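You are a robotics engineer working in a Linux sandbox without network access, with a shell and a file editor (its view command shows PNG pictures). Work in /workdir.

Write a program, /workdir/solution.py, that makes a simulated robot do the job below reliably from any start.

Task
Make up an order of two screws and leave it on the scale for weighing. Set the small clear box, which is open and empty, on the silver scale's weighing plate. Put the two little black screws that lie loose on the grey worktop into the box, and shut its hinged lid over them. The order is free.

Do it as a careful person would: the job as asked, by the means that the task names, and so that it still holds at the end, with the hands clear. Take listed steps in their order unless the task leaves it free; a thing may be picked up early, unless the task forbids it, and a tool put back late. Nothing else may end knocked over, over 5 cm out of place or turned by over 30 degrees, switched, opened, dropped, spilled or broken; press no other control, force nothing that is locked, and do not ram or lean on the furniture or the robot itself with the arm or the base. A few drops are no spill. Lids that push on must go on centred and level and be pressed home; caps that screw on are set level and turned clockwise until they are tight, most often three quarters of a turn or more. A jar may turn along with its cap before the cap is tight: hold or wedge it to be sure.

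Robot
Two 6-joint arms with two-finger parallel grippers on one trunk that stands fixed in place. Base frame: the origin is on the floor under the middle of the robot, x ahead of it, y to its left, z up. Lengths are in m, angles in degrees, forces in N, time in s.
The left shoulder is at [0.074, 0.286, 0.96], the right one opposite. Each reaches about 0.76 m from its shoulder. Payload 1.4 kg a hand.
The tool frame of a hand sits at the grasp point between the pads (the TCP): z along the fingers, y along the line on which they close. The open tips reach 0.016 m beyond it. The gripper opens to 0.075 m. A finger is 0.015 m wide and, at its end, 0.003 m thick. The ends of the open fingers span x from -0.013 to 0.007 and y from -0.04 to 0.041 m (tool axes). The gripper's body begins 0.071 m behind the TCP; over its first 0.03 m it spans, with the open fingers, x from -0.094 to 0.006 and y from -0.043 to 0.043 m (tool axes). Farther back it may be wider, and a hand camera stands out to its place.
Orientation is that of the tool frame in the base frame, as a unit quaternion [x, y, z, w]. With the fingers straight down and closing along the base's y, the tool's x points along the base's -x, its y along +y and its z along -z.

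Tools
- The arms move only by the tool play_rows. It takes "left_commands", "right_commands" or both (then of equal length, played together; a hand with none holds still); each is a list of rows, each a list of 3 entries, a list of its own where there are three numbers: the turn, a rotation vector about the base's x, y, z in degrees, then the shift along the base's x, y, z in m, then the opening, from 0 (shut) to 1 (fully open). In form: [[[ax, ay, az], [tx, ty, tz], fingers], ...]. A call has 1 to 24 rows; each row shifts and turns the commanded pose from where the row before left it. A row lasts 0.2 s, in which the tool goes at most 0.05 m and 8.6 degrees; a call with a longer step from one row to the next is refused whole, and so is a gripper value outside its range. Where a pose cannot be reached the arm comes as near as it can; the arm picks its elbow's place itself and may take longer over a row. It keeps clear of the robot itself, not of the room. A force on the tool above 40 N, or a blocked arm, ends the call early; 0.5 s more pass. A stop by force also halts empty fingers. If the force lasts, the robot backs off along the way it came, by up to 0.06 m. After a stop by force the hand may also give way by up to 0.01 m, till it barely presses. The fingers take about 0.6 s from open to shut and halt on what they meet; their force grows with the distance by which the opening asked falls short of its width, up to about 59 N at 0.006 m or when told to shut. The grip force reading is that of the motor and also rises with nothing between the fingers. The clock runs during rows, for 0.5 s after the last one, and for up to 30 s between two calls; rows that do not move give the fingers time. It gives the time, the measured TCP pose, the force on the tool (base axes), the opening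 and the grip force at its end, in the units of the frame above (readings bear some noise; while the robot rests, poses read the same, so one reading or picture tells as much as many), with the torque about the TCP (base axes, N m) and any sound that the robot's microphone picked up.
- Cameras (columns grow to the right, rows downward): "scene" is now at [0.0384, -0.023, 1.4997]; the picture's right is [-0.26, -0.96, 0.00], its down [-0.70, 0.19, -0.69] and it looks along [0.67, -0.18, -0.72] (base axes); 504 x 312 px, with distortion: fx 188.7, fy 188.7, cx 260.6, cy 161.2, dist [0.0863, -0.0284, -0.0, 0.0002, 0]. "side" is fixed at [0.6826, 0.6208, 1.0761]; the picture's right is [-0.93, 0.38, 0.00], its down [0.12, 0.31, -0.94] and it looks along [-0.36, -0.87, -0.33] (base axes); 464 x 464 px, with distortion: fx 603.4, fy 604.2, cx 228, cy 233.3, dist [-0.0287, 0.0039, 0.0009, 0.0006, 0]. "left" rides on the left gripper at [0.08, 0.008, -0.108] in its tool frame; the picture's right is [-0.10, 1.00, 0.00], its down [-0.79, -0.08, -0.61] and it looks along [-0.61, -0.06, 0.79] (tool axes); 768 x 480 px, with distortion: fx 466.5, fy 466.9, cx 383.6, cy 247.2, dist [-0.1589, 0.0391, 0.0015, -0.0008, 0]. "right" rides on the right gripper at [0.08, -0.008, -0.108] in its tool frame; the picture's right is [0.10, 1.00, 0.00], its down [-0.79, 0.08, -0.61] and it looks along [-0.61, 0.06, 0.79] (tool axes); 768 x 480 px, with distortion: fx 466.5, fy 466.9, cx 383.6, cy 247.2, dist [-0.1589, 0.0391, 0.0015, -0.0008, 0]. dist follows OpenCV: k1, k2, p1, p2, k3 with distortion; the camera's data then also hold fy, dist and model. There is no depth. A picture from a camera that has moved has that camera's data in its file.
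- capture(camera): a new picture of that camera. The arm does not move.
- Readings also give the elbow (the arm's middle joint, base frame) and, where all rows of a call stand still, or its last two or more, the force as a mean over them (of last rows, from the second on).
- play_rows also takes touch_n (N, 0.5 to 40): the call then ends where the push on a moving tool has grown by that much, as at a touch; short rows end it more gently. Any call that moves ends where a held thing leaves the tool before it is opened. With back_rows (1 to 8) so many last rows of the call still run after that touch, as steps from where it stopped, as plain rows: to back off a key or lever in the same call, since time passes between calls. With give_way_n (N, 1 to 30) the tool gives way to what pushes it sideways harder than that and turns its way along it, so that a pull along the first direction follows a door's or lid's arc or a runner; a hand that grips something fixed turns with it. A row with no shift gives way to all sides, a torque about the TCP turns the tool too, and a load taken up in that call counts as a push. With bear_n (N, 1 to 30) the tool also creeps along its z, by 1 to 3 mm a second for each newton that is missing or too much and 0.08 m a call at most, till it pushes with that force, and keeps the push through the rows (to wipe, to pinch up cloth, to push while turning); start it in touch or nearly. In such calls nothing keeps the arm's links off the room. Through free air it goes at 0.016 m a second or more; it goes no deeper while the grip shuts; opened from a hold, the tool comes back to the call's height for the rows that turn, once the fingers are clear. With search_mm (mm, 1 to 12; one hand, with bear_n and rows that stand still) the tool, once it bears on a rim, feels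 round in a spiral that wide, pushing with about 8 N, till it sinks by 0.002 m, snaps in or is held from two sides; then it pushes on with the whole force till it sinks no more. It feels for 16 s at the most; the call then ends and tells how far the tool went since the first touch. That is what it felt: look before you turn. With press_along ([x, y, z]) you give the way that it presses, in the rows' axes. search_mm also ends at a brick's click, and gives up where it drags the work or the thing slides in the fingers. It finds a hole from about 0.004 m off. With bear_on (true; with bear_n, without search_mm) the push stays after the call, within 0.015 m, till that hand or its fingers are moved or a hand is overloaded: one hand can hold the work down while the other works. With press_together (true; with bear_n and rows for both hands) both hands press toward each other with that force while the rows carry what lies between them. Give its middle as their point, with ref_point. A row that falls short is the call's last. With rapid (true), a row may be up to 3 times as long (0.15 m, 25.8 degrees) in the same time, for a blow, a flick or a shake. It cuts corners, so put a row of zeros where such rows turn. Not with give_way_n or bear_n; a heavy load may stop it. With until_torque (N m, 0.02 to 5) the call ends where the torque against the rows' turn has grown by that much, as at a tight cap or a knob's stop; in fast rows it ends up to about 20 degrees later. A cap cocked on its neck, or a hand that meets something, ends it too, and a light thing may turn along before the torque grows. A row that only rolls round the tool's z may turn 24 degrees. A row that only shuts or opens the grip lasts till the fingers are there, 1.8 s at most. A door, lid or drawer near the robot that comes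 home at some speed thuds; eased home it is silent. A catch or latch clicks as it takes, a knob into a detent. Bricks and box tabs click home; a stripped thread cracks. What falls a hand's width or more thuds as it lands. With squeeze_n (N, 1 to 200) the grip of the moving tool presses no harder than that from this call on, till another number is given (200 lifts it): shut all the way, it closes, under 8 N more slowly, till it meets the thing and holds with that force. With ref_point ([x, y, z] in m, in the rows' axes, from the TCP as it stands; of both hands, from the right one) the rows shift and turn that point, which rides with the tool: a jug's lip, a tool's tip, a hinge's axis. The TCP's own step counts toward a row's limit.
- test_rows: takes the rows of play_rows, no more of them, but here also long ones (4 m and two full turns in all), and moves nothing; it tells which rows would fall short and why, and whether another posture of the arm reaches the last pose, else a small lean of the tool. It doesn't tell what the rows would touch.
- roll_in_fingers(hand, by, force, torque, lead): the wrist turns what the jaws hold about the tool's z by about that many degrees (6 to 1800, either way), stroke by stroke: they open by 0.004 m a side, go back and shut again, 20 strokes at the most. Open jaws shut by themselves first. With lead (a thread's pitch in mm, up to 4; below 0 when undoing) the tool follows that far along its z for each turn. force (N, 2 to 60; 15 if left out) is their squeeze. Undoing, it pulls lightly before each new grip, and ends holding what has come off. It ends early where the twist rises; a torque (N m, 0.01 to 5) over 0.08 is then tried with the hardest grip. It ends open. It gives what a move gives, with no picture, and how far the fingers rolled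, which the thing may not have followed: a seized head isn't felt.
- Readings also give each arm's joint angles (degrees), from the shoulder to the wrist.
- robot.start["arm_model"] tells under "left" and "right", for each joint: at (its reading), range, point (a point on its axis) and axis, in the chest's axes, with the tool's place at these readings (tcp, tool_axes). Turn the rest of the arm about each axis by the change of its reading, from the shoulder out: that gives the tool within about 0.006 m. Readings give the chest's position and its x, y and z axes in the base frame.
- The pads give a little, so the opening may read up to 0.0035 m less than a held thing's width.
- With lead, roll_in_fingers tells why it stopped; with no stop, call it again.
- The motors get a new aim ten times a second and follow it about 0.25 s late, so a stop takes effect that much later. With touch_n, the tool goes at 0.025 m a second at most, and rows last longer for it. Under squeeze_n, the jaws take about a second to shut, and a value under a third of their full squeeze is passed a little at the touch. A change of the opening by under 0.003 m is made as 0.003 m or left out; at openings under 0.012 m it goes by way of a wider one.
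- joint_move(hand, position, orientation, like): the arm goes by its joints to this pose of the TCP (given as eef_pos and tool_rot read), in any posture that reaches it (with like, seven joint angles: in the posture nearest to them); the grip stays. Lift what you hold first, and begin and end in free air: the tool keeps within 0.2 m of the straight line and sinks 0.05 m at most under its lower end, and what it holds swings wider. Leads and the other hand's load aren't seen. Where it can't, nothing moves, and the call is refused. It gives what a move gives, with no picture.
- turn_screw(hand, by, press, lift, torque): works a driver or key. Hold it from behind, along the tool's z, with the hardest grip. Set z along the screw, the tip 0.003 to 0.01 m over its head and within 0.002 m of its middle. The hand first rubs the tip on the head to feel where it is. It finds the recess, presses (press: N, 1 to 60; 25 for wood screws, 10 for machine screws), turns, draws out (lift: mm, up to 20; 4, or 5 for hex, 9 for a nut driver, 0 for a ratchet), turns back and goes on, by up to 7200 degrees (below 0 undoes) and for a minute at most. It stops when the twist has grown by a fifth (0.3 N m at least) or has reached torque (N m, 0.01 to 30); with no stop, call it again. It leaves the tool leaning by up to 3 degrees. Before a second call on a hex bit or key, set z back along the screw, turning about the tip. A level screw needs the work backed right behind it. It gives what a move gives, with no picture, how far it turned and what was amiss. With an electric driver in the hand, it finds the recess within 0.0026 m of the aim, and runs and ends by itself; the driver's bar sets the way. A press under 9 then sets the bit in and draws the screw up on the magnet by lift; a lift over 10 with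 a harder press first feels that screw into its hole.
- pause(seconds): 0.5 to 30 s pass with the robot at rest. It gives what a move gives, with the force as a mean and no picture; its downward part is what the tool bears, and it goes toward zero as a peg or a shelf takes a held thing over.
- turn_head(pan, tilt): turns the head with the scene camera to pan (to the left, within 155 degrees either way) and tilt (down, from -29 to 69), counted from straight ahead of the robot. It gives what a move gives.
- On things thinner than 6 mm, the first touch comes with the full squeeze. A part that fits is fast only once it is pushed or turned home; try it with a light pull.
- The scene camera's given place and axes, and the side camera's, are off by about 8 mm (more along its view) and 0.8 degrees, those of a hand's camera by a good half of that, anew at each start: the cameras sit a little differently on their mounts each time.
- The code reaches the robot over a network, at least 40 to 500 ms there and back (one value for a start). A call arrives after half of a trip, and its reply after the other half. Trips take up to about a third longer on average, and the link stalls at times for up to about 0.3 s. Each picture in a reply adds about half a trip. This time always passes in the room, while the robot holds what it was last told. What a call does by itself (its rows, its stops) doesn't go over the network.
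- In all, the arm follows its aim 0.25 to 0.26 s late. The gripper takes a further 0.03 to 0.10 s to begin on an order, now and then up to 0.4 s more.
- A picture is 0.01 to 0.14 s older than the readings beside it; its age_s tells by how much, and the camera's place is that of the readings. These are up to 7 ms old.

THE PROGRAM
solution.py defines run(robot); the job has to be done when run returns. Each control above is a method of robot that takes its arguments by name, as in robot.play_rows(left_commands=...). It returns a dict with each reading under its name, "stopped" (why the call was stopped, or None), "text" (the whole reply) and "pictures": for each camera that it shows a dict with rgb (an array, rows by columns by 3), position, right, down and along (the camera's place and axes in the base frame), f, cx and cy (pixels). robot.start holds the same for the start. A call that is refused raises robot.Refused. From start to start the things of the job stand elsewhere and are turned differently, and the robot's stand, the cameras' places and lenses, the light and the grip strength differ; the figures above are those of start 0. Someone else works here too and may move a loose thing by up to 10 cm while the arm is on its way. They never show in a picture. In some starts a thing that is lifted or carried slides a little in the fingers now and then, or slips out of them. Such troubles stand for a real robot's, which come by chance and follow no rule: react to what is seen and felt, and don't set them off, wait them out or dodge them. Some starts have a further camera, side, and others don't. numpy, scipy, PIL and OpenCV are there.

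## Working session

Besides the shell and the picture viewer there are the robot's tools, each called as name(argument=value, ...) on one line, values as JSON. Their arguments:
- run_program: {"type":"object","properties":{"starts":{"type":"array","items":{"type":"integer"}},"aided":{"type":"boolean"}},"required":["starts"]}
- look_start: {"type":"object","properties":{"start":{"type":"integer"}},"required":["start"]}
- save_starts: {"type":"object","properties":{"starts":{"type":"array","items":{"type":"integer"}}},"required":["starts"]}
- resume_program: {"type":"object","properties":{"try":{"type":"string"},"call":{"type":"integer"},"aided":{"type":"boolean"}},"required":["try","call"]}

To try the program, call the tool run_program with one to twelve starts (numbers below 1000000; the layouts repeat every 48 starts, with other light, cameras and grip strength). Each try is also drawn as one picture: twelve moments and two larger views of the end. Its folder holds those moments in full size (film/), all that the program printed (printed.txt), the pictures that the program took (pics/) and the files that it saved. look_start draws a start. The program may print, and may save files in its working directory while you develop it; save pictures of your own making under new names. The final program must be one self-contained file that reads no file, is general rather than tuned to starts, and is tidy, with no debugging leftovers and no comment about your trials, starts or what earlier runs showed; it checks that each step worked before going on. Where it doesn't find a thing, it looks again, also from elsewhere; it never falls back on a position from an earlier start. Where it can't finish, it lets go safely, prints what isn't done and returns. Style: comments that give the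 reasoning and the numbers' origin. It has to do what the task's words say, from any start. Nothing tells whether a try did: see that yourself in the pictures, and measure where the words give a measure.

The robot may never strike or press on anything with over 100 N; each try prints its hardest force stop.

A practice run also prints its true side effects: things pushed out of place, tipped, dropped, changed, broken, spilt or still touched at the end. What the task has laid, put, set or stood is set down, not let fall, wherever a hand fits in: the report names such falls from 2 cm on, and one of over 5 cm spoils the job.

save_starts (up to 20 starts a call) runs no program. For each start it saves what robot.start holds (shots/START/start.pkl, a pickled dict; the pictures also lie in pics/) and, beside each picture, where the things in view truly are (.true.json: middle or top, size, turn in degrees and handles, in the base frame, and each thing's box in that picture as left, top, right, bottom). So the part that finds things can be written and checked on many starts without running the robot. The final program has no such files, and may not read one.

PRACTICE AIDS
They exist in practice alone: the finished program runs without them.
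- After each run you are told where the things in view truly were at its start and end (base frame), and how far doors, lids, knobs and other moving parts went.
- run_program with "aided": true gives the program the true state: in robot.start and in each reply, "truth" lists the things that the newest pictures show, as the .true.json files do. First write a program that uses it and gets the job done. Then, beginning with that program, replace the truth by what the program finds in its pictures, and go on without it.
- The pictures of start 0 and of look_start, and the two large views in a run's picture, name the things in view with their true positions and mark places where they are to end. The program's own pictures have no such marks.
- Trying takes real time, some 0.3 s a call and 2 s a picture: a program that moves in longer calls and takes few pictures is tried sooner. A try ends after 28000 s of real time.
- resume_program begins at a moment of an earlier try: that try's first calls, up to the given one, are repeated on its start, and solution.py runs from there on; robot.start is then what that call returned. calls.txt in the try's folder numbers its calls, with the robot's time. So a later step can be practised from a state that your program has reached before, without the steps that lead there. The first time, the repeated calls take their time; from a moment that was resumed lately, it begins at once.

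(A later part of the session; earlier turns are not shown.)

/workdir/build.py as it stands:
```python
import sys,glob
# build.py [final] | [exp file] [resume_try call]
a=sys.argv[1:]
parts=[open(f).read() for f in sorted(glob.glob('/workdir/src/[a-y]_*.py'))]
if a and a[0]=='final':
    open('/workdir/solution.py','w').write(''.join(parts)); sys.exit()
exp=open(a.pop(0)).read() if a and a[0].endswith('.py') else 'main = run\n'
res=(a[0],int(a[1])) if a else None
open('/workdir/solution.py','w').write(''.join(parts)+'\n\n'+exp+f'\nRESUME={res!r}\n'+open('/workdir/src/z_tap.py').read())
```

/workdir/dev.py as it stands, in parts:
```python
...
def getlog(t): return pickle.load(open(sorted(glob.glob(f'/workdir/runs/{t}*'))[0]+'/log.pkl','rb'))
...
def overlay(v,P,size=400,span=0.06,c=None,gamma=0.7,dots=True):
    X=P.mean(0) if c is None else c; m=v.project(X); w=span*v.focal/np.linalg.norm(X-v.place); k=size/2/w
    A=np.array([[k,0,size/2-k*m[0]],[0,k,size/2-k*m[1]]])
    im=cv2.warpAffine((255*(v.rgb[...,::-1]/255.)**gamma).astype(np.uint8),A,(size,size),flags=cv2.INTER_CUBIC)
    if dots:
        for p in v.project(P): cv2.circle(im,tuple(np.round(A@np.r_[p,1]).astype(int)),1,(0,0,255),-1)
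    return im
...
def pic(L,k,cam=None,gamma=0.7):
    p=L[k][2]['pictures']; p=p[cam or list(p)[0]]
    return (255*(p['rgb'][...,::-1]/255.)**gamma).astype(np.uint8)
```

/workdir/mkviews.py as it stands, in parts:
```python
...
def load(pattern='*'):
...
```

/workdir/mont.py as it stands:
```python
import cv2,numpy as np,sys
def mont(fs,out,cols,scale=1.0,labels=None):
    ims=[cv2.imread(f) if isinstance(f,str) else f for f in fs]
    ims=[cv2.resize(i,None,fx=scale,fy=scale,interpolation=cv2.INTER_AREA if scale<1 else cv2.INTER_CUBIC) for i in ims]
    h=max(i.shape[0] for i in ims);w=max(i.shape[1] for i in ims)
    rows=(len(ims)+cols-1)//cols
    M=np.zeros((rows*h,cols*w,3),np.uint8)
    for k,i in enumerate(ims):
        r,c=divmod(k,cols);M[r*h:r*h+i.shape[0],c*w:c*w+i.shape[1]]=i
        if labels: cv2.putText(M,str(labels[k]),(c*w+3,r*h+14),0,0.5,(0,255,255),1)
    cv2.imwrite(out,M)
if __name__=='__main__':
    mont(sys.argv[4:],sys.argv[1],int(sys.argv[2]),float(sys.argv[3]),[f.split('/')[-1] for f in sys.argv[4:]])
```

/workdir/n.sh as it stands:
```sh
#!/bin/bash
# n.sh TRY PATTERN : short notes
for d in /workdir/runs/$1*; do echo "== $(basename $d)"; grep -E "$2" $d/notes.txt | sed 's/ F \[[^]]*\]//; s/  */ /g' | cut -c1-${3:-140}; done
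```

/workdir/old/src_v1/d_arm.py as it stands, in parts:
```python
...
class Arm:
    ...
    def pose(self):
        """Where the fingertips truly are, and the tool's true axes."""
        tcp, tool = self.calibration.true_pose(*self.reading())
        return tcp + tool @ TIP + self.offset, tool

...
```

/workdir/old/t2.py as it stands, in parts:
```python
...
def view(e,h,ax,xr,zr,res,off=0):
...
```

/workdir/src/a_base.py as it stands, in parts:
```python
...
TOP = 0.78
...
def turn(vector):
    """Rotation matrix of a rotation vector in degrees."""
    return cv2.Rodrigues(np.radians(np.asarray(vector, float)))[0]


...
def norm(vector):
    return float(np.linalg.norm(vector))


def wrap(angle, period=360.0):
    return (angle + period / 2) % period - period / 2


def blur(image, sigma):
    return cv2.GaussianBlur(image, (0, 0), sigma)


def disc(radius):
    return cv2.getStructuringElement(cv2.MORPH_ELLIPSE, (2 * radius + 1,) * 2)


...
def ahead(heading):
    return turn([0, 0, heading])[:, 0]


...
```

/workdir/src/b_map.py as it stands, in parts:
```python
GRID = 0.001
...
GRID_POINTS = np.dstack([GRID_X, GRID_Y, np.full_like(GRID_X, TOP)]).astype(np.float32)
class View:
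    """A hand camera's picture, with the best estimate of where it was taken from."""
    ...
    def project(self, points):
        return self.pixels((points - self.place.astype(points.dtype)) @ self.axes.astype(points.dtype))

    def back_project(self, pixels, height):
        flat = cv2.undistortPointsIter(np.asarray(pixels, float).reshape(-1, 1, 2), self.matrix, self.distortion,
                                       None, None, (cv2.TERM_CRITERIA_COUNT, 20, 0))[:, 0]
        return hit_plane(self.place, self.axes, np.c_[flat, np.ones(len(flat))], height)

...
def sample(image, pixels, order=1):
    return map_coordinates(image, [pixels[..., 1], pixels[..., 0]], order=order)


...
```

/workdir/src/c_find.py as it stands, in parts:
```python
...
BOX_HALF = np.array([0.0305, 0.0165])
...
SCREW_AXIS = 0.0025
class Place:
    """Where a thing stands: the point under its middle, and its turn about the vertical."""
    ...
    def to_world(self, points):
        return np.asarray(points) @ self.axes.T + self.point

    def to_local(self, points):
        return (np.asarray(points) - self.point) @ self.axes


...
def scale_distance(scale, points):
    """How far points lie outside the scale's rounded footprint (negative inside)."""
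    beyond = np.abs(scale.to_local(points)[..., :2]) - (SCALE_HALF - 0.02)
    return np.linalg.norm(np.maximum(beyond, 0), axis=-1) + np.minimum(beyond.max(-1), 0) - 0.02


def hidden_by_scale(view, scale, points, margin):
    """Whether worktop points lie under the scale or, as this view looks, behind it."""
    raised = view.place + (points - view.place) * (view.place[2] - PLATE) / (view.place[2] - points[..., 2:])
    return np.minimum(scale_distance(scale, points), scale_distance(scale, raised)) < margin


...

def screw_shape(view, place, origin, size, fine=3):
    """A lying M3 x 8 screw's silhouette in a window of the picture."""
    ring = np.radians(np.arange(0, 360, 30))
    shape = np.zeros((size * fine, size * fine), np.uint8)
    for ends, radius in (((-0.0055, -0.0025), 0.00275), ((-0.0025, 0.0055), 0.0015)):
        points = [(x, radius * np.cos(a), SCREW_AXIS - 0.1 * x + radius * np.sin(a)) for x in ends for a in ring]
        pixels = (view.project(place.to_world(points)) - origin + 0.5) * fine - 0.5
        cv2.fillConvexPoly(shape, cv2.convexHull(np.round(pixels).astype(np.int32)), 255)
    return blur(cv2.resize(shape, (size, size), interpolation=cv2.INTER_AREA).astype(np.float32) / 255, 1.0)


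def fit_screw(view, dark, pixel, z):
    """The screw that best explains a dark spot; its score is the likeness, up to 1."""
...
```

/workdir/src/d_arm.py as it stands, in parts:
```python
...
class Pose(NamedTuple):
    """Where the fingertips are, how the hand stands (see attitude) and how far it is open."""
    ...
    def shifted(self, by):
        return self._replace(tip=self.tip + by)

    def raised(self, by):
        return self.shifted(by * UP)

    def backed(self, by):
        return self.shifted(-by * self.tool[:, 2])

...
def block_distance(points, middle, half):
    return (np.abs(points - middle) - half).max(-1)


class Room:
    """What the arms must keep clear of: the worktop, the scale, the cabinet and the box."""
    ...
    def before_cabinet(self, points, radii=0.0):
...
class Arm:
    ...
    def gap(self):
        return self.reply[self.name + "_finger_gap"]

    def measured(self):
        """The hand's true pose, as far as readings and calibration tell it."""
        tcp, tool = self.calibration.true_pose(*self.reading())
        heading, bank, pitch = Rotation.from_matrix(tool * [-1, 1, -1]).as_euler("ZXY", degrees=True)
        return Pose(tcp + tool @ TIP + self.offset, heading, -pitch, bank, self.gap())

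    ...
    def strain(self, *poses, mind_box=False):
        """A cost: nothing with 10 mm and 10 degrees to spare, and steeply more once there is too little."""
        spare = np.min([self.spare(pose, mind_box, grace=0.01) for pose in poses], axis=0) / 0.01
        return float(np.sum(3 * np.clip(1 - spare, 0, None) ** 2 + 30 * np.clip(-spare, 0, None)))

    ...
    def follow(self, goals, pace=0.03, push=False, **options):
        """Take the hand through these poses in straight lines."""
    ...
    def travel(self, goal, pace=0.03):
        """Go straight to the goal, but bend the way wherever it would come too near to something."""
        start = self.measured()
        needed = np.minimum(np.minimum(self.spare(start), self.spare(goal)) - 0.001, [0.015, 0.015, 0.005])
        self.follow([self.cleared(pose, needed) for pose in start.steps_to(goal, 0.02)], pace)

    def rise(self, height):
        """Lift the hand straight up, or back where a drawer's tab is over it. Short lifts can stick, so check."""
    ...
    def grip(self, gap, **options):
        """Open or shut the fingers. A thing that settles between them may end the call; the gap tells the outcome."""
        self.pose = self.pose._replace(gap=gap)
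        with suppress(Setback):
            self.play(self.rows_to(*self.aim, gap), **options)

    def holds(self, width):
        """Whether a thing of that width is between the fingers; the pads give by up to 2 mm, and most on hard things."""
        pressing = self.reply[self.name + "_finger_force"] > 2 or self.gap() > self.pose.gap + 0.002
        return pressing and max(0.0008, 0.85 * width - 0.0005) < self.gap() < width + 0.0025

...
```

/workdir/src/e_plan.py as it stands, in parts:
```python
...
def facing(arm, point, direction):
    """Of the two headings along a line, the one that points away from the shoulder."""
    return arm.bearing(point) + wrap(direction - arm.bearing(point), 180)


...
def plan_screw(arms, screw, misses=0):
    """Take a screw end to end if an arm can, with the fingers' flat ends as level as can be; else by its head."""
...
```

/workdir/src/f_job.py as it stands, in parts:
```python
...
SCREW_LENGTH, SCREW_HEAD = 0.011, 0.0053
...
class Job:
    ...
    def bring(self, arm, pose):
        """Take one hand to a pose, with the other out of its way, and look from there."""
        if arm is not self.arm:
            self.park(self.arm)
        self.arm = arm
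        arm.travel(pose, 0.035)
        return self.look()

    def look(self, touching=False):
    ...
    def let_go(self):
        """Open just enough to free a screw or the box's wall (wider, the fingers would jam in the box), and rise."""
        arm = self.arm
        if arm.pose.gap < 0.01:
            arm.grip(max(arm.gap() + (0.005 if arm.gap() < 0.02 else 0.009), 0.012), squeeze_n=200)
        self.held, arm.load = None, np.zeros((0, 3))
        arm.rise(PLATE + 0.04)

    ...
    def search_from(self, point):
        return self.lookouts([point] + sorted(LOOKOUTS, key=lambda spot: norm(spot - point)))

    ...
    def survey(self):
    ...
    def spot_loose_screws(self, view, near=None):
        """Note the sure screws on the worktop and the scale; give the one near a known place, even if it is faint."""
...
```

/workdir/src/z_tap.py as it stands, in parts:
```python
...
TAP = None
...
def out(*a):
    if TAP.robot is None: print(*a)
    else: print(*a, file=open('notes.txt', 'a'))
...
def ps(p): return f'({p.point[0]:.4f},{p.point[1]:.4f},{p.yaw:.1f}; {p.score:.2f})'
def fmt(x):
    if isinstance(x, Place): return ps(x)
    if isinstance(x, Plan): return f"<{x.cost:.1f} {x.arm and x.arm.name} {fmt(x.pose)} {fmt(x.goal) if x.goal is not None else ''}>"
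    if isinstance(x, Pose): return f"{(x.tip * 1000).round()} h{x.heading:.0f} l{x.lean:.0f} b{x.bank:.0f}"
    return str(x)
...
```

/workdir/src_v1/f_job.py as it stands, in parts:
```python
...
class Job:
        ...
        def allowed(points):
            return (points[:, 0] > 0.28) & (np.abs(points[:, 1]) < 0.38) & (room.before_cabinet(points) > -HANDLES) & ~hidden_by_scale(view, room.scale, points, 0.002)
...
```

```bash
cd /workdir && ls v/views | tr '\n' ' '; cat > t25.py <<'E'
# screw detector on the cached views: true hits by score, false hits
exec(open('/workdir/mkviews.py').read().split("if __name__")[0])
import sys
if len(sys.argv)>1: exec(open(sys.argv[1]).read())
hit=[];false=[];missed=[]
for e in load():
    v=e['view']; room=Room(); room.scale=e['scale']; room.cabinet=e['cab']
    sp=cv2.blur(v.worktop.astype(np.float32),(50,50))
    bb=lambda p:(block_distance(e['box'].to_local(p)[:,:2],0,BOX_HALF)>0.001) if e['box'] else np.ones(len(p),bool)
    ok=lambda p:(sample(sp,(p[:,:2]-GRID_POINTS[0,0,:2])/GRID)>0.2)&(room.before_cabinet(p)>0)&~hidden_by_scale(v,room.scale,p,0.)&bb(p)
    S=spot_screws(v,TOP,ok)
    for s in S:
        d=min([norm(s.point[:2]-t.point[:2]) for t in e['scr']]+[1])
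        if d<0.008: hit.append((s.score,d))
        elif not any(t.point[2]>0.784 and norm(v.project(t.point)-v.project(s.point))<25 for t in e['scr']): false.append((round(s.score,2),e['t'],e['k'],s.point[:2].round(3)))
    for t in e['scr']:
        px=v.project(t.point+[0,0,0.002]).round().astype(int)
        if t.point[2]<0.783 and ok(t.point[None])[0] and 20<px[0]<748 and 20<px[1]<460 and v.free[px[1]-10:px[1]+10,px[0]-10:px[0]+10].all() and not any(norm(s.point-t.point)<0.008 for s in S): missed.append((e['t'],e['k']))
h=np.array(hit); print('hits',len(h),'pct',np.percentile(h[:,0],[1,5,10,25,50]),'sure',(h[:,0]>0.87).sum(),'err',np.percentile(h[:,1]*1000,[50,90]))
print('missed',len(missed),missed[:20]); print('false',len(false),sorted(false,key=lambda f:-f[0])[:12])
E
cat > /tmp/new.py <<'E'
def darkness(view):
    """How much darker each pixel is than its surroundings, from 0 to 1; a glint counts as the dark around it."""
    bright = blur(view.rgb.astype(np.float32).mean(2), 0.8)
    dulled = cv2.morphologyEx(bright, cv2.MORPH_OPEN, disc(3))
    around = cv2.morphologyEx(dulled, cv2.MORPH_CLOSE, disc(11))
    glints = cv2.dilate((bright > np.maximum(1.2 * around, 2 * dulled)).astype(np.uint8), disc(2))
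    return np.clip(1 - (np.where(glints, dulled, bright) + 2) / (around + 2), 0, 1)

def spot_screws(view, z, allowed):
    """Screws lying by themselves on the level z, at points that pass the test given; the likeliest first."""
    dark = darkness(view)
    count, labels, stats, middles = cv2.connectedComponentsWithStats((dark > 0.4).astype(np.uint8))
    points = view.back_project(middles, z + SCREW_AXIS)
    pixel_sizes = np.linalg.norm(points - view.place, axis=1) / view.focal
    large = stats[:, 2:4].max(1) > 60
    large[0] = False
    dark[cv2.dilate((large[labels] | (view.free == 0) & (dark > 0.4) & 0).astype(np.uint8), disc(2)) > 0] = 0
    found = []
    for k in np.flatnonzero(allowed(points[1:])) + 1 if count > 1 else ():
        left, top, width, height, area = stats[k]
        pixel_size = norm(points[k] - view.place) / view.focal
        if not (8e-6 < area * pixel_size ** 2 < 9e-5 and max(width, height) * pixel_size < 0.018):
            continue
        if view.free[labels == k].mean() < 0.7:
            continue
        spot = (labels == k).astype(np.uint8)
        ring = (cv2.dilate(spot, disc(6)) > cv2.dilate(spot, disc(2))) & (view.free > 0)
        # The corner of a shadow is no darker than the rest of it; a screw is darker than all around it.
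        contrast = np.percentile(view.grey[ring], 15) - np.percentile(view.grey[spot > 0], 25)
        if contrast > 0.2:
            found.append(fit_screw(view, dark, middles[k], z))
    return sorted((screw for screw in found if screw.score > 0.7), key=lambda screw: -screw.score)
E
(python3 t25.py > /tmp/a.txt 2>&1 & python3 t25.py /tmp/new.py > /tmp/b.txt 2>&1; wait); cat /tmp/a.txt /tmp/b.txt
```

```text
014_start12.pkl 014_start18.pkl 014_start45.pkl 014_start7.pkl 018_start0.pkl 018_start3.pkl 018_start42.pkl 018_start8.pkl 019_start18.pkl 019_start3.pkl 019_start31.pkl 019_start43.pkl 019_start45.pkl 019_start7.pkl hits 153 pct [0.76 0.8  0.84 0.9  0.94] sure 129 err [1.6  3.43]
missed 8 [('018_start42', 14), ('019_start31', 51), ('019_start31', 72), ('019_start43', 3), ('019_start43', 5), ('019_start43', 7), ('019_start43', 14), ('019_start7', 47)]
false 50 [(0.87, '019_start3', 38, array([0.36, 0.08])), (0.83, '014_start45', 14, array([ 0.33, -0.02])), (0.82, '018_start42', 26, array([ 0.61, -0.07])), (0.82, '019_start45', 10, array([ 0.38, -0.14])), (0.81, '019_start45', 14, array([ 0.33, -0.02])), (0.8, '014_start12', 7, array([ 0.44, -0.28])), (0.8, '018_start8', 7, array([ 0.42, -0.23])), (0.79, '019_start7', 52, array([0.67, 0.4 ])), (0.78, '018_start42', 119, array([ 0.31, -0.09])), (0.78, '019_start7', 71, array([0.67, 0.4 ])), (0.77, '018_start42', 3, array([0.31, 0.01])), (0.77, '018_start42', 112, array([ 0.29, -0.16]))]
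hits 153 pct [0.76 0.81 0.85 0.91 0.94] sure 129 err [1.63 3.43]
missed 8 [('018_start42', 14), ('019_start31', 51), ('019_start31', 72), ('019_start43', 3), ('019_start43', 5), ('019_start43', 7), ('019_start43', 14), ('019_start7', 47)]
false 53 [(0.87, '019_start3', 38, array([0.36, 0.08])), (0.83, '014_start45', 14, array([ 0.33, -0.02])), (0.82, '018_start42', 26, array([ 0.61, -0.07])), (0.82, '019_start45', 10, array([ 0.38, -0.14])), (0.81, '019_start45', 14, array([ 0.33, -0.02])), (0.81, '019_start7', 12, array([0.64, 0.39])), (0.81, '019_start7', 52, array([0.67, 0.4 ])), (0.8, '014_start12', 7, array([ 0.44, -0.28])), (0.8, '018_start8', 7, array([ 0.42, -0.23])), (0.79, '014_start7', 12, array([0.64, 0.39])), (0.79, '018_start0', 3, array([ 0.32, -0.28])), (0.79, '019_start7', 71, array([0.67, 0.4 ]))]
```

```bash
cd /workdir && cat > t24.py <<'E'
exec(open('/workdir/dev.py').read()); exec(open('/tmp/new.py').read())
ims=[];lab=[]
for t,P,ks in(('037_start93',(0.72,0.175),(50,54,56,59,68,72,75)),('037_start89',(0.63,0.27),(37,41,46,49,57,59,64))):
    room,V=pickle.load(open(f'/tmp/V_{t}.pkl','rb'))
    for k in ks:
        v=V[k]; P3=np.r_[P,TOP]
        S=spot_screws(v,TOP,lambda p:np.linalg.norm(p-P3,axis=1)<0.03)
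        print(t,k,[ps(s) for s in S])
        dark=darkness(v); c=(S[0].point if S else P3)[None]+[0,0,0.002]
        a=overlay(v,c,200,0.015,dots=False); 
        v2=View.__new__(View); v2.__dict__=dict(v.__dict__); v2.rgb=np.dstack([255*(1-dark)]*3)
        ims.append(np.r_[a,overlay(v2,c,200,0.015,dots=False,gamma=1)]); lab.append(k)
mont(ims[7:],'/workdir/v/a.png',7,1,lab[7:])
E
python3 t24.py; grep -h '"motor screw"' -A12 shots/0/*.true.json 2>/dev/null | head -5; python3 - <<'E'
import json,glob
for f in glob.glob('/workdir/shots/0/**/*.true.json',recursive=True)[:1]:
    d=json.load(open(f)); d=d if isinstance(d,list) else list(d.values())[-1]
    print([t for t in d if 'screw' in t['name']][:3])
E
```

```text
037_start93 50 ['(0.7178,0.1751,60.0; 0.95)']
037_start93 54 ['(0.7173,0.1753,60.0; 0.94)']
037_start93 56 ['(0.7173,0.1753,60.0; 0.95)']
037_start93 59 ['(0.7161,0.1764,65.0; 0.95)']
037_start93 68 ['(0.7209,0.1765,65.0; 0.95)']
037_start93 72 ['(0.7228,0.1755,60.0; 0.97)']
037_start93 75 ['(0.7224,0.1758,70.0; 0.95)']
037_start89 37 ['(0.6264,0.2730,175.0; 0.84)']
037_start89 41 ['(0.6275,0.2730,175.0; 0.74)']
037_start89 46 ['(0.6308,0.2706,-175.0; 0.79)']
037_start89 49 []
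037_start89 57 ['(0.6338,0.2677,-165.0; 0.91)']
037_start89 59 ['(0.6341,0.2683,-170.0; 0.83)']
037_start89 64 ['(0.6338,0.2683,-175.0; 0.83)']
[{'name': 'clear screw box', 'centre': [0.462, -0.147, 0.785], 'size': [0.062, 0.034, 0.011], 'yaw': 20.0, 'tilt': 0, 'foot_top_z': [0.78, 0.791], 'box': [144, 232, 193, 256]}, {'name': 'motor screw', 'centre': [0.355, -0.183, 0.783], 'size': [0.011, 0.005, 0.006], 'yaw': 120.0, 'tilt': 0, 'foot_top_z': [0.78, 0.786]}, {'name': 'screw box', 'top': [0.462, -0.147, 0.784], 'size': [0.056, 0.028], 'yaw': 20.0}]
```

View /workdir/v/a.png

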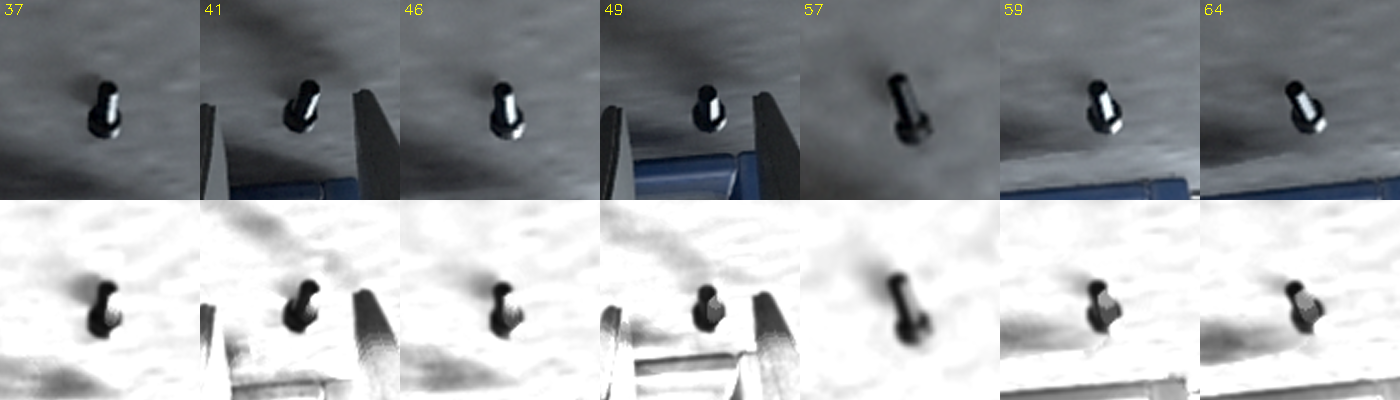

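```bash
cd /workdir && python3 - <<'E'
p='src/c_find.py'; s=open(p).read()
a=s.index('def darkness(view):'); b=s.index('def screw_shape')
s=s[:a]+'''def darkness(view):
    """How much darker each pixel is than its surroundings, from 0 to 1; a glint counts as the dark beside it."""
    bright = blur(view.rgb.astype(np.float32).mean(2), 0.8)
    dulled = cv2.morphologyEx(bright, cv2.MORPH_OPEN, disc(3))
    around = cv2.morphologyEx(dulled, cv2.MORPH_CLOSE, disc(11))
    glints = cv2.dilate((bright > np.maximum(1.2 * around, 2 * dulled)).astype(np.uint8), disc(2))
    return np.clip(1 - (np.where(glints, dulled, bright) + 2) / (around + 2), 0, 1)


'''+s[b:]
s=s.replace('''    points = view.back_project(middles, z + SCREW_AXIS)
    found = []
''','''    points = view.back_project(middles, z + SCREW_AXIS)
    # A finger or the worktop's edge (over 60 px long) close to a screw must not spoil its likeness.
    large = np.r_[False, stats[1:, 2:4].max(1) > 60]
    dark[cv2.dilate(large[labels].astype(np.uint8), disc(2)) > 0] = 0
    found = []
''')
open(p,'w').write(s)
E
cat > exp/q1.py <<'E'
def main(robot):
    rng = np.random.default_rng(2)
    j = Job(robot); j.survey(); room = j.room
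    screw = max(j.loose, key=lambda s: min(norm(s.point - a.shoulder) for a in j.arms))
    P0 = plan_screw(j.arms, screw); arm = P0.arm; endwise = P0.goal; home = screw.point.copy()
    out('T plan', fmt(P0))
    for trial in range(26):
        lean = (45, 36)[trial % 2] if P0.pose.lean < 40 else P0.pose.lean; back = rng.uniform(-0.0025, 0.003); push = (0.002, 0.005)[trial // 2 % 2]
        def G(s):
            h = P0.pose.heading + np.clip(wrap(facing(arm, s.point, s.yaw + 90 * endwise) - P0.pose.heading), -8, 8)
            return Pose(s.to_world([0 if endwise else -0.004, 0, 0]) - back * ahead(h), h, lean, gap=0.024 if endwise else 0.02)
        try:
            v = j.bring(arm, G(screw).backed(0.035)); s = j.spot_loose_screws(v, screw)
            if s is None:
                out('T lost')
                s = next((s for v in j.search_from(screw.point) if (s := j.spot_loose_screws(v, screw))), None)
                if s is None: return
                j.bring(arm, G(s).backed(0.035))
            screw = s; grip = G(screw); R = turn([0, 0, grip.heading])
            if norm(screw.point - home) > 0.02 or abs(wrap(screw.yaw + 90 * endwise - grip.heading, 180)) > 25: out('T strayed', ps(screw)); return
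            arm.follow([grip.backed(0.008).raised(0.004)], 0.008)
            arm.follow([grip.raised(0.006), grip.raised(-push)], 0.003, push=True)
            m0 = (arm.measured().tip - screw.to_world([0 if endwise else -0.004, 0, 0])) @ R * 1000
            s = j.spot_loose_screws(j.look(touching=True), screw) or screw
            m1 = (arm.measured().tip - screw.to_world([0 if endwise else -0.004, 0, 0])) @ R * 1000
            m2 = (arm.measured().tip - s.to_world([0 if endwise else -0.004, 0, 0])) @ R * 1000
            t0 = arm.measured().tip
            arm.grip(0.0075 if endwise else 0.0042, squeeze_n=4 if endwise else 200)
            sl = (arm.measured().tip - t0) @ R * 1000
            w = SCREW_LENGTH if endwise else SCREW_HEAD; g0 = arm.gap(); ok = arm.holds(w)
            if ok:
                try:
                    arm.rise(TOP + 0.024); arm.travel(arm.pose.shifted(-0.03 * ahead(grip.heading))); ok = arm.holds(w)
                except Setback: ok = False
            out('T', len(TAP.log) - 1, lean, 'push', push * 1000, 'ask', round(wrap(screw.yaw + 90 * endwise - grip.heading, 180)), m0, m1, m2, 'slide', sl, round(g0 * 1000, 1), 'OK' if ok else 'FAIL')
            if ok:
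                d = grip._replace(tip=home - back * ahead(P0.pose.heading), heading=P0.pose.heading, gap=arm.pose.gap)
                arm.travel(d.raised(0.012)); arm.follow([d.raised(-0.001)], 0.003, push=True); screw = Place(*home, screw.yaw)
            j.let_go()
        except Setback as e:
            out('T setback', e); j.let_go()
E
python3 build.py exp/q1.py
```

```text
(no output)
```

run_program(starts=[55,89])

```text
start 55: the program ran to its end; ended at 50 s after 33 calls; force stops 0; side effects: none; picture: runs/038_start55/film.png
truly, at the start (base frame, m): clear screw box middle [0.53, -0.173, 0.785], turned 89.0 degrees; kitchen scale pan top [0.578, 0.035, 0.798], turned -90.0 degrees; motor screw middle [0.449, -0.212, 0.783], turned 104.0 degrees; screw box top [0.53, -0.173, 0.784], turned 89.0 degrees; motor screw middle [0.658, 0.202, 0.783], turned -104.0 degrees; screw box lid middle [0.498, -0.172, 0.8], turned to 150.0 degrees (shut 0.0, open 150.0); kitchen scale tare button middle [0.474, -0.02, 0.799], slid to -0.0 (shut 0.0, open 0.002); kitchen scale middle [0.56, 0.035, 0.789], turned -90.0 degrees
truly, at the end (base frame, m): clear screw box middle [0.53, -0.173, 0.785], turned 89.0 degrees; kitchen scale pan top [0.578, 0.035, 0.798], turned -90.0 degrees; motor screw middle [0.449, -0.212, 0.783], turned 104.0 degrees; screw box top [0.53, -0.173, 0.784], turned 89.0 degrees; motor screw middle [0.639, 0.196, 0.783], turned -64.0 degrees; screw box lid middle [0.498, -0.172, 0.8], turned to 150.0 degrees (shut 0.0, open 150.0); kitchen scale middle [0.56, 0.035, 0.789], turned -90.0 degrees; small servo middle [0.797, 0.153, 0.806], turned -80.0 degrees; bottom left parts cabinet drawer middle [0.815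, 0.155, 0.82], slid to 0.0 (shut 0.0, open 0.125); middle left parts cabinet drawer middle [0.815, 0.155, 0.917], slid to 0.0 (shut 0.0, open 0.125); small servo middle [0.797, 0.056, 0.806], turned -80.0 degrees; bottom second parts cabinet drawer middle [0.815, 0.058, 0.82], slid to 0.0 (shut 0.0, open 0.125); top drawer middle [0.611, 0.01, 0.668], slid to 0.0 (shut 0.0, open 0.365); steel parts dish middle [0.645, 0.45, 0.767], turned -90.0 degrees; middle second parts cabinet drawer middle [0.815, 0.058, 0.917], slid to 0.0 (shut 0.0, open 0.125); kitchen scale tare button middle [0.474, -0.02, 0.799], slid to -0.0 (shut 0.0, open 0.002)
truly, parts that move: screw box lid turns from 0 (shut) to 150 (open) degrees: 150 at the start, 150 to 150 on the way, 150 at the end; kitchen scale tare button slides from 0 (shut) to 2 (open) mm: -0 at the start, -0 to -0 on the way, -0 at the end; top drawer slides from 0 (shut) to 365 (open) mm: 0 at the start, 0 to 0 on the way, 0 at the end; middle right parts cabinet drawer slides from 0 (shut) to 125 (open) mm: 0 at the start, 0 to 0 on the way, 0 at the end; top right parts cabinet drawer slides from 0 (shut) to 125 (open) mm: 0 at the start, 0 to 0 on the way, 0 at the end; bottom right parts cabinet drawer slides from 0 (shut) to 125 (open) mm: 0 at the start, 0 to 0 on the way, 0 at the end; middle third parts cabinet drawer slides from 0 (shut) to 125 (open) mm: 0 at the start, 0 to 0 on the way, 0 at the end; top third parts cabinet drawer slides from 0 (shut) to 125 (open) mm: 0 at the start, 0 to 0 on the way, 0 at the end

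start 89: the program ran to its end; ended at 480 s after 282 calls; force stops 0; side effects: none; picture: runs/038_start89/film.png
truly, at the start (base frame, m): clear screw box middle [0.584, -0.135, 0.785], turned -162.0 degrees; kitchen scale pan top [0.595, 0.06, 0.798], turned -90.0 degrees; motor screw middle [0.397, -0.161, 0.783], turned 75.0 degrees; screw box top [0.584, -0.135, 0.784], turned -162.0 degrees; motor screw middle [0.632, 0.248, 0.783], turned 170.0 degrees; screw box lid middle [0.594, -0.166, 0.8], turned to 150.0 degrees (shut 0.0, open 150.0); kitchen scale tare button middle [0.491, 0.005, 0.799], slid to -0.0 (shut 0.0, open 0.002); kitchen scale middle [0.577, 0.06, 0.789], turned -90.0 degrees; top drawer middle [0.561, 0.06, 0.668], slid to 0.0 (shut 0.0, open 0.365); top second parts cabinet drawer middle [0.765, 0.108, 1.015], slid to 0.0 (shut 0.0, open 0.125)
truly, at the end (base frame, m): clear screw box middle [0.584, -0.135, 0.785], turned -162.0 degrees; kitchen scale pan top [0.595, 0.06, 0.798], turned -90.0 degrees; motor screw middle [0.397, -0.161, 0.783], turned 75.0 degrees; screw box top [0.584, -0.135, 0.784], turned -162.0 degrees; motor screw middle [0.552, 0.22, 0.783], turned 57.0 degrees; screw box lid middle [0.594, -0.166, 0.8], turned to 150.0 degrees (shut 0.0, open 150.0); kitchen scale tare button middle [0.491, 0.005, 0.799], slid to -0.0 (shut 0.0, open 0.002); kitchen scale middle [0.577, 0.06, 0.789], turned -90.0 degrees; bench brush middle [0.3, 0.64, 0.764], turned -80.0 degrees; cell tester middle [0.45, 0.62, 0.765], turned -99.0 degrees; steel parts dish middle [0.595, 0.5, 0.767], turned -90.0 degrees; motor screw middle [0.738, -0.086, 0.795], turned -70.0 degrees; middle right parts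 cabinet drawer middle [0.765, -0.086, 0.917], slid to 0.0 (shut 0.0, open 0.125); top right parts cabinet drawer middle [0.765, -0.086, 1.015], slid to 0.0 (shut 0.0, open 0.125)
truly, parts that move: screw box lid turns from 0 (shut) to 150 (open) degrees: 150 at the start, 150 to 150 on the way, 150 at the end; kitchen scale tare button slides from 0 (shut) to 2 (open) mm: -0 at the start, -0 to -0 on the way, -0 at the end; top drawer slides from 0 (shut) to 365 (open) mm: 0 at the start, 0 to 0 on the way, 0 at the end; top second parts cabinet drawer slides from 0 (shut) to 125 (open) mm: 0 at the start, 0 to 0 on the way, 0 at the end; top right parts cabinet drawer slides from 0 (shut) to 125 (open) mm: 0 at the start, 0 to 0 on the way, 0 at the end; middle right parts cabinet drawer slides from 0 (shut) to 125 (open) mm: 0 at the start, 0 to 0 on the way, 0 at the end; bottom right parts cabinet drawer slides from 0 (shut) to 125 (open) mm: 0 at the start, 0 to 0 on the way, 0 at the end; middle third parts cabinet drawer slides from 0 (shut) to 125 (open) mm: 0 at the start, 0 to 0 on the way, 0 at the end
```

```bash
cd /workdir && ./n.sh 038 "^T" 170
```

```text
== 038_start55
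T plan <3.9 left [663. 200. 780.] h-10 l34 b0 True>
T 21 45 push 2.0 ask 0 [ 2.4 -1.5 1.1] [ 2.2 -1.6 1.5] [ 1.4 -1.9 1.5] slide [ 0.3 -0.4 0.2] 8.1 FAIL
T 29 36 push 2.0 ask -2 [0.8 0.6 1.7] [0.6 2.5 1.8] [0.8 2.3 1.8] slide [ 3.2 -0.4 0.7] 7.4 FAIL
T strayed (0.6458,0.1943,-65.0; 0.92)
== 038_start89
T plan <12.2 left [628. 274. 780.] h-0 l40 b0 False>
T 23 40 push 2.0 ask 0 [1.4 0.2 1.2] [0.5 2.8 1.9] [0.1 2.7 1.9] slide [1.5 0.1 0.4] 4.8 OK
T 35 40 push 2.0 ask 0 [1.8 1.1 0.2] [2.5 0.8 1.9] [1.4 0.4 1.9] slide [0.2 1.1 0.2] 4.8 OK
T 47 40 push 5.0 ask 0 [-1.2 -1.2 0.5] [-0.7 -0.8 1.9] [-0.6 -1. 1.9] slide [ 1. 0.2 -0.1] 4.8 OK
T 59 40 push 5.0 ask 0 [ 0.5 -0.3 0.1] [ 1.1 -0.7 1.9] [ 1.3 -0.8 1.9] slide [ 2.4 -1. 0.6] 4.5 OK
T 71 40 push 2.0 ask 0 [-0.2 -0.7 0.8] [ 0.6 -0.8 1.9] [ 1.3 -0.9 1.9] slide [ 0.2 -0.9 0.3] 4.8 OK
T 83 40 push 2.0 ask 0 [-0.6 1.7 0.5] [-0.2 1.7 1.9] [-0.2 1.5 1.9] slide [-0.1 -0.7 0.2] 4.8 OK
T 95 40 push 5.0 ask 0 [1.3 1.8 0.5] [2. 0.5 1.9] [2.4 0.1 1.9] slide [ 0.4 -1.1 0. ] 4.8 OK
T 105 40 push 5.0 ask 0 [ 2.8 -0.3 0.4] [3.3 0. 1.9] [ 3.4 -0.3 1.9] slide [ 0.5 -0.7 0.1] 3.2 FAIL
T 115 40 push 2.0 ask 0 [0.6 0.8 0.1] [ 1.1 -0.8 2. ] [ 1.3 -1.1 2. ] slide [ 0.5 -1.6 0.5] 4.8 OK
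T 127 40 push 2.0 ask 0 [-0.3 -0.9 0.5] [-0. -1.4 1.9] [ 0.2 -1. 1.9] slide [0.1 0.3 0. ] 4.5 OK
T 139 40 push 5.0 ask 0 [ 0.4 -0. 0.5] [ 0.6 -2.8 1.8] [ 0.6 -2.8 1.8] slide [ 1.6 -0.3 0.3] 4.8 OK
T 149 40 push 5.0 ask 0 [ 1.9 -1.6 0.6] [ 1.9 -1.9 2. ] [ 2.5 -2.3 2. ] slide [ 1.6 -1.7 0. ] 3.2 FAIL
T 159 40 push 2.0 ask -12 [-0.2 -0. 0.2] [0.3 0.7 2. ] [0. 0.4 2. ] slide [ 0.2 -0.5 0.1] 4.5 OK
T 171 40 push 2.0 ask 7 [-0.7 -0.6 0.4] [-0.4 0.5 1.9] [0.1 0.5 1.9] slide [ 0.1 -0. -0.1] 4.8 OK
T 183 40 push 5.0 ask 0 [ 0.5 -1.3 0.9] [ 1.1 -2.4 1.8] [ 1.1 -2.4 1.8] slide [ 1.3 -0.2 0.1] 4.8 OK
T 195 40 push 5.0 ask 12 [-0.3 0.9 0.7] [ 0.1 -2.3 1.9] [ 0.1 -2.3 1.9] slide [ 1. -0.3 -0.3] 4.8 OK
T 207 40 push 2.0 ask 12 [-3.5 1. 0.4] [-3.1 -0.6 1.9] [-2.9 -1.1 1.9] slide [ 1. -0.2 0.2] 4.8 OK
T 219 40 push 2.0 ask 12 [-1.3 -1.6 1.5] [-0.8 -1.6 1.8] [ 0. -1.7 1.8] slide [ 0.2 -0.3 0.1] 4.8 OK
T 229 40 push 5.0 ask 17 [-1.1 0.9 -0.4] [-0.4 -1.6 1.9] [-0.2 -1.5 1.9] slide [ 2.5 -0.6 0.4] 3.8 FAIL
T lost
```

```bash
cd /workdir && cat > exp/q2.py <<'E'
def main(robot):
    global SCREW_TURNS
    SCREW_TURNS = [(a, True) for a in range(-20, 21, 5)]
    rng = np.random.default_rng(3)
    j = Job(robot); j.survey(); room = j.room
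    screw = min(j.loose, key=lambda s: plan_screw(j.arms, s).cost)
    arm = plan_screw(j.arms, screw).arm
    for b in np.arange(10, -40, -2) * -arm.side:
        home = np.r_[(arm.shoulder + 0.52 * ahead(b))[:2], TOP]
        if scale_distance(room.scale, home) > 0.07 and norm(home - room.box.point) > 0.09 and room.before_cabinet(home[None])[0] > 0.06 and abs(home[1]) < 0.24: break
    else: out('T no home'); return
    out('T home', home * 1000, b, arm.strain(Pose(home, b, 45)))
    for trial in range(40):
        lean = (45, 34)[trial % 2]; back = rng.uniform(-0.002, 0.002) + (45 - lean) * 0.0001
        try:
            at_home = norm(screw.point - home) < 0.02 and abs(wrap(screw.yaw + 90 - b, 180)) < 15
            def G(s):
                if not at_home: return plan_screw([arm], s).pose
                h = facing(arm, s.point, s.yaw + 90)
                return Pose(s.point - back * ahead(h), h, lean, gap=0.026)
            v = j.bring(arm, G(screw).backed(0.035)); s = j.spot_loose_screws(v, screw)
            if s is None:
                out('T lost'); j.loose = []
                for v in j.search_from(screw.point):
                    j.spot_loose_screws(v)
                    if j.loose: break
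                screw = min(j.loose, key=lambda s: norm(s.point - screw.point)); continue
            if abs(wrap(s.yaw - screw.yaw, 180)) > 15: screw = s; continue
            screw = s; grip = G(screw); R = turn([0, 0, grip.heading])
            arm.follow([grip.backed(0.008).raised(0.004)], 0.008)
            arm.follow([grip.raised(0.006), grip.raised(-0.002)], 0.003, push=True)
            m0 = (arm.measured().tip - screw.point) @ R * 1000
            arm.grip(0.018); m1 = (arm.measured().tip - screw.point) @ R * 1000
            s = j.spot_loose_screws(j.look(touching=True), screw) or screw
            m2 = (arm.measured().tip - s.point) @ R * 1000; ds = (s.point - screw.point) @ R * 1000
            t0 = arm.measured().tip
            arm.grip(0.0075, squeeze_n=4)
            sl = (arm.measured().tip - t0) @ R * 1000
            g0 = arm.gap(); ok = arm.holds(SCREW_LENGTH)
            if ok:
                try:
                    arm.rise(TOP + 0.034); arm.travel(arm.pose.shifted(-0.03 * ahead(grip.heading))); ok = arm.holds(SCREW_LENGTH)
                except Setback: ok = False
            out('T', len(TAP.log) - 1, grip.lean, 'pre', (m1 - m0)[:2], 'ds', ds[:2], 'at', m2, 'slide', sl[:2], round(g0 * 1000, 1), 'OK' if ok else 'FAIL')
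            if ok:
                d = Pose(home - back * ahead(b), b, grip.lean, gap=arm.pose.gap)
                arm.travel(d.raised(0.03)); arm.follow([d.raised(0.01), d.raised(-0.001)], 0.004, push=True); screw = Place(*home, b + 90)
            j.let_go()
        except Setback as e:
            out('T setback', e); j.let_go()
E
python3 build.py exp/q2.py
```

```text
(no output)
```

run_program(starts=[55,79])

```text
start 55: the program ran to its end; ended at 18 s after 15 calls; force stops 0; side effects: none; picture: runs/039_start55/film.png
truly, at the start (base frame, m): clear screw box middle [0.53, -0.173, 0.785], turned 89.0 degrees; kitchen scale pan top [0.578, 0.035, 0.798], turned -90.0 degrees; motor screw middle [0.449, -0.212, 0.783], turned 104.0 degrees; screw box top [0.53, -0.173, 0.784], turned 89.0 degrees; motor screw middle [0.658, 0.202, 0.783], turned -104.0 degrees; screw box lid middle [0.498, -0.172, 0.8], turned to 150.0 degrees (shut 0.0, open 150.0); kitchen scale tare button middle [0.474, -0.02, 0.799], slid to -0.0 (shut 0.0, open 0.002); kitchen scale middle [0.56, 0.035, 0.789], turned -90.0 degrees
truly, at the end (base frame, m): clear screw box middle [0.53, -0.173, 0.785], turned 89.0 degrees; kitchen scale pan top [0.578, 0.035, 0.798], turned -90.0 degrees; motor screw middle [0.449, -0.212, 0.783], turned 104.0 degrees; screw box top [0.53, -0.173, 0.784], turned 89.0 degrees; motor screw middle [0.658, 0.202, 0.783], turned -104.0 degrees; screw box lid middle [0.498, -0.172, 0.8], turned to 150.0 degrees (shut 0.0, open 150.0); bench brush middle [0.35, 0.59, 0.764], turned -80.0 degrees; kitchen scale tare button middle [0.474, -0.02, 0.799], slid to -0.0 (shut 0.0, open 0.002); cell tester middle [0.5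, 0.57, 0.765], turned -99.0 degrees; kitchen scale middle [0.56, 0.035, 0.789], turned -90.0 degrees; steel parts dish middle [0.645, 0.45, 0.767], turned -90.0 degrees; battery tin middle [0.15, 0.67, 0.775], turned -90.0 degrees
truly, parts that move: screw box lid turns from 0 (shut) to 150 (open) degrees: 150 at the start, 150 to 150 on the way, 150 at the end; kitchen scale tare button slides from 0 (shut) to 2 (open) mm: -0 at the start, -0 to -0 on the way, -0 at the end; top drawer slides from 0 (shut) to 365 (open) mm: 0 at the start, 0 to 0 on the way, 0 at the end; middle right parts cabinet drawer slides from 0 (shut) to 125 (open) mm: 0 at the start, 0 to 0 on the way, 0 at the end; top right parts cabinet drawer slides from 0 (shut) to 125 (open) mm: 0 at the start, 0 to 0 on the way, 0 at the end; bottom right parts cabinet drawer slides from 0 (shut) to 125 (open) mm: 0 at the start, 0 to 0 on the way, 0 at the end; middle third parts cabinet drawer slides from 0 (shut) to 125 (open) mm: 0 at the start, 0 to 0 on the way, 0 at the end; top third parts cabinet drawer slides from 0 (shut) to 125 (open) mm: 0 at the start, 0 to 0 on the way, 0 at the end

start 79: the program ran to its end; ended at 450 s after 270 calls; force stops 0; side effects: none; picture: runs/039_start79/film.png
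truly, at the start (base frame, m): clear screw box middle [0.566, -0.096, 0.785], turned 178.0 degrees; kitchen scale pan top [0.594, 0.06, 0.798], turned -90.0 degrees; motor screw middle [0.619, -0.123, 0.783], turned -99.0 degrees; screw box top [0.566, -0.096, 0.784], turned 178.0 degrees; screw box lid middle [0.565, -0.128, 0.8], turned to 150.0 degrees (shut 0.0, open 150.0); kitchen scale tare button middle [0.49, 0.005, 0.799], slid to -0.0 (shut 0.0, open 0.002); kitchen scale middle [0.576, 0.06, 0.789], turned -90.0 degrees; top drawer middle [0.561, 0.06, 0.668], slid to 0.0 (shut 0.0, open 0.365)
truly, at the end (base frame, m): clear screw box middle [0.566, -0.096, 0.785], turned 178.0 degrees; kitchen scale pan top [0.594, 0.06, 0.798], turned -90.0 degrees; motor screw middle [0.619, -0.123, 0.783], turned -99.0 degrees; screw box top [0.566, -0.096, 0.784], turned 178.0 degrees; motor screw middle [0.579, 0.214, 0.785], turned -58.0 degrees; screw box lid middle [0.565, -0.128, 0.8], turned to 150.0 degrees (shut 0.0, open 150.0); kitchen scale middle [0.576, 0.06, 0.789], turned -90.0 degrees; motor screw middle [0.738, 0.205, 0.892], turned -70.0 degrees; small servo middle [0.747, 0.203, 0.806], turned -80.0 degrees; bottom left parts cabinet drawer middle [0.765, 0.205, 0.82], slid to 0.0 (shut 0.0, open 0.125); motor screw middle [0.763, 0.205, 0.892], turned -70.0 degrees; middle left parts cabinet drawer middle [0.765, 0.205, 0.917], slid to 0.0 (shut 0.0, open 0.125); small servo middle [0.747, 0.106, 0.806], turned -80.0 degrees; bottom second parts cabinet drawer middle [0.765, 0.108, 0.82], slid to 0.0 (shut 0.0, open 0.125); top drawer middle [0.561, 0.06, 0.668], slid to 0.0 (shut 0.0, open 0.365); middle second parts cabinet drawer middle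 [0.765, 0.108, 0.917], slid to 0.0 (shut 0.0, open 0.125)
truly, parts that move: screw box lid turns from 0 (shut) to 150 (open) degrees: 150 at the start, 150 to 150 on the way, 150 at the end; kitchen scale tare button slides from 0 (shut) to 2 (open) mm: -0 at the start, -0 to -0 on the way, -0 at the end; top drawer slides from 0 (shut) to 365 (open) mm: 0 at the start, 0 to 0 on the way, 0 at the end; top right parts cabinet drawer slides from 0 (shut) to 125 (open) mm: 0 at the start, 0 to 0 on the way, 0 at the end; middle right parts cabinet drawer slides from 0 (shut) to 125 (open) mm: 0 at the start, 0 to 0 on the way, 0 at the end; bottom right parts cabinet drawer slides from 0 (shut) to 125 (open) mm: 0 at the start, 0 to 0 on the way, 0 at the end; middle third parts cabinet drawer slides from 0 (shut) to 125 (open) mm: 0 at the start, 0 to 0 on the way, 0 at the end; top third parts cabinet drawer slides from 0 (shut) to 125 (open) mm: 0 at the start, 0 to 0 on the way, 0 at the end
```

```bash
cd /workdir && ./n.sh 039 "^T" 170 | sed 's/\[ /[/g' | sort -k3,3 -s | cut -c3-
```

```text
 039_start55
 039_start79
lost
lost
lost
lost
lost
51 12 pre [-0.1 -0.2] ds [0.4 0. ] at [-4.2 0.2 0.8] slide [0.1 -0.1] 9.9 OK
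91 12 pre [0.1 -0.6] ds [0.2 0.4] at [-0.4 1.5 0.7] slide [1.3 -0. ] 9.9 OK
139 12 pre [-0.3 -0.2] ds [0. 0.] at [-2.9 1.8 0.6] slide [0.6 -1.1] 10.6 OK
123 20 pre [-0.3 -0.1] ds [0. 0.] at [0.8 3. 2.2] slide [0.3 -0.9] 8.2 FAIL
78 34 pre [1.8 0.3] ds [-0. 0.2] at [4.6 -1.6 1.5] slide [1.5 -0.6] 8.6 FAIL
172 34 pre [0. -0.3] ds [-0.1 -0.4] at [-1.9 -0.7 0.9] slide [1.6 -0.6] 10.4 OK
198 34 pre [0.7 -1.4] ds [0.2 -0.1] at [-0.6 -2.2 0.9] slide [1.1 0.4] 10.1 OK
222 34 pre [0.1 -0.6] ds [0.1 0.1] at [0.2 -1.1 0.8] slide [2.7 0.7] 7.2 FAIL
69 45 pre [-0.1 -0.6] ds [-0.3 0.2] at [4.9 -0.2 0.9] slide [0.1 -0.2] 7.6 FAIL
159 45 pre [0.1 -0. ] ds [-0.6 -0.5] at [0.9 -2. 0.9] slide [0.2 -0.3] 9.9 OK
185 45 pre [0. -0.1] ds [-0.4 -0.1] at [2.9 -1.6 0.9] slide [0.2 -0.3] 10.4 OK
211 45 pre [0. -0.1] ds [-0.3 -0.5] at [1. -0.7 0.9] slide [1. -0.3] 9.9 OK
30 5 pre [-0.3 -0.6] ds [0. 0.] at [-6.3 0. 0.5] slide [0.4 -0.9] 9.9 OK
home [572. 209.7 780. ] -10 0.07679999999999929
no home
```

```bash
cd /workdir && grep -vE "^T [0-9]" runs/039_start79/notes.txt | cut -c1-100 | sed -n '4,200p' | awk -F'[# ]' '($2>=58 && $2<=80) || $2>=215 || /^T/' | tr '\n' ';' | cut -c1-2500; python3 - <<'E'
exec(open('/workdir/dev.py').read())
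L=getlog('039_start79'); ks=[k for k,e in enumerate(L) if e[0]=='capture']
sel=[k for k in ks if 60<=k<=78 or 215<=k<=240]; print(sel)
mont([pic(L,k)[60:360,230:630] for k in sel[:12]],'/workdir/v/a.png',4,1,sel)
E
```

```text
T home [572.  209.7 780. ] -10 0.07679999999999929;T lost;T lost;#64 look l 276 [ 0.2 -1.1 -0.2] ;#68 look l 170 [ 0.7 -0.2  0.5] ;#73 look l 268 [0.6 1.6 0.5] ;#77 look l 223 [ 0.6 -0.1  0.3] ;T lost;T lost;T lost;#217 look l 300 [ 0.1 -0.6  0. ] ;#221 look l 232 [ 0.3 -1.1  0.3] ;#226 look l 285 [-0.  -1.  -0.9] ;#229 look l 232 [-0.2 -0.7 -0.6] ;#232 look l 304 [-0.1 -0.7 -0.9] ;#234 look l 219 [ 0.6  1.  -0.6] ;#236 look l 296 [-0.1 -0.3 -0.5] ;#238 look l 165 [ 0.9  0.6 -0.3] ;#240 look l 226 [-0.1 -0.2 -0.4] ;#242 look l 171 [ 0.7  0.2 -0.2] ;#244 look l 315 [-0.3 -0.3 -0.4] ;#246 look l 181 [ 0.7  0.9 -0.9] ;#249 look l 325 [-0.8 -0.2 -0.7] ;#252 look l 267 [ 0.9  1.2 -0.7] ;#255 look l 242 [-0.1 -1.  -1.3] ;#258 look l 289 [ 0.2 -0.6 -1.3] ;#260 look l 223 [ 1.1  1.1 -0.9] ;#262 look l 309 [ 0.5 -0.8 -1.1] ;#264 look l 179 [ 1.   1.1 -0.7] ;#266 look l 293 [ 0.3 -0.2 -0.8] ;#268 look l 168 [ 1.1  0.9 -0.4] ;#270 look l 203 [-0.1 -0.4 -0.8] ;
[64, 68, 73, 77, 217, 221, 226, 229, 232, 234, 236, 238, 240]
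```

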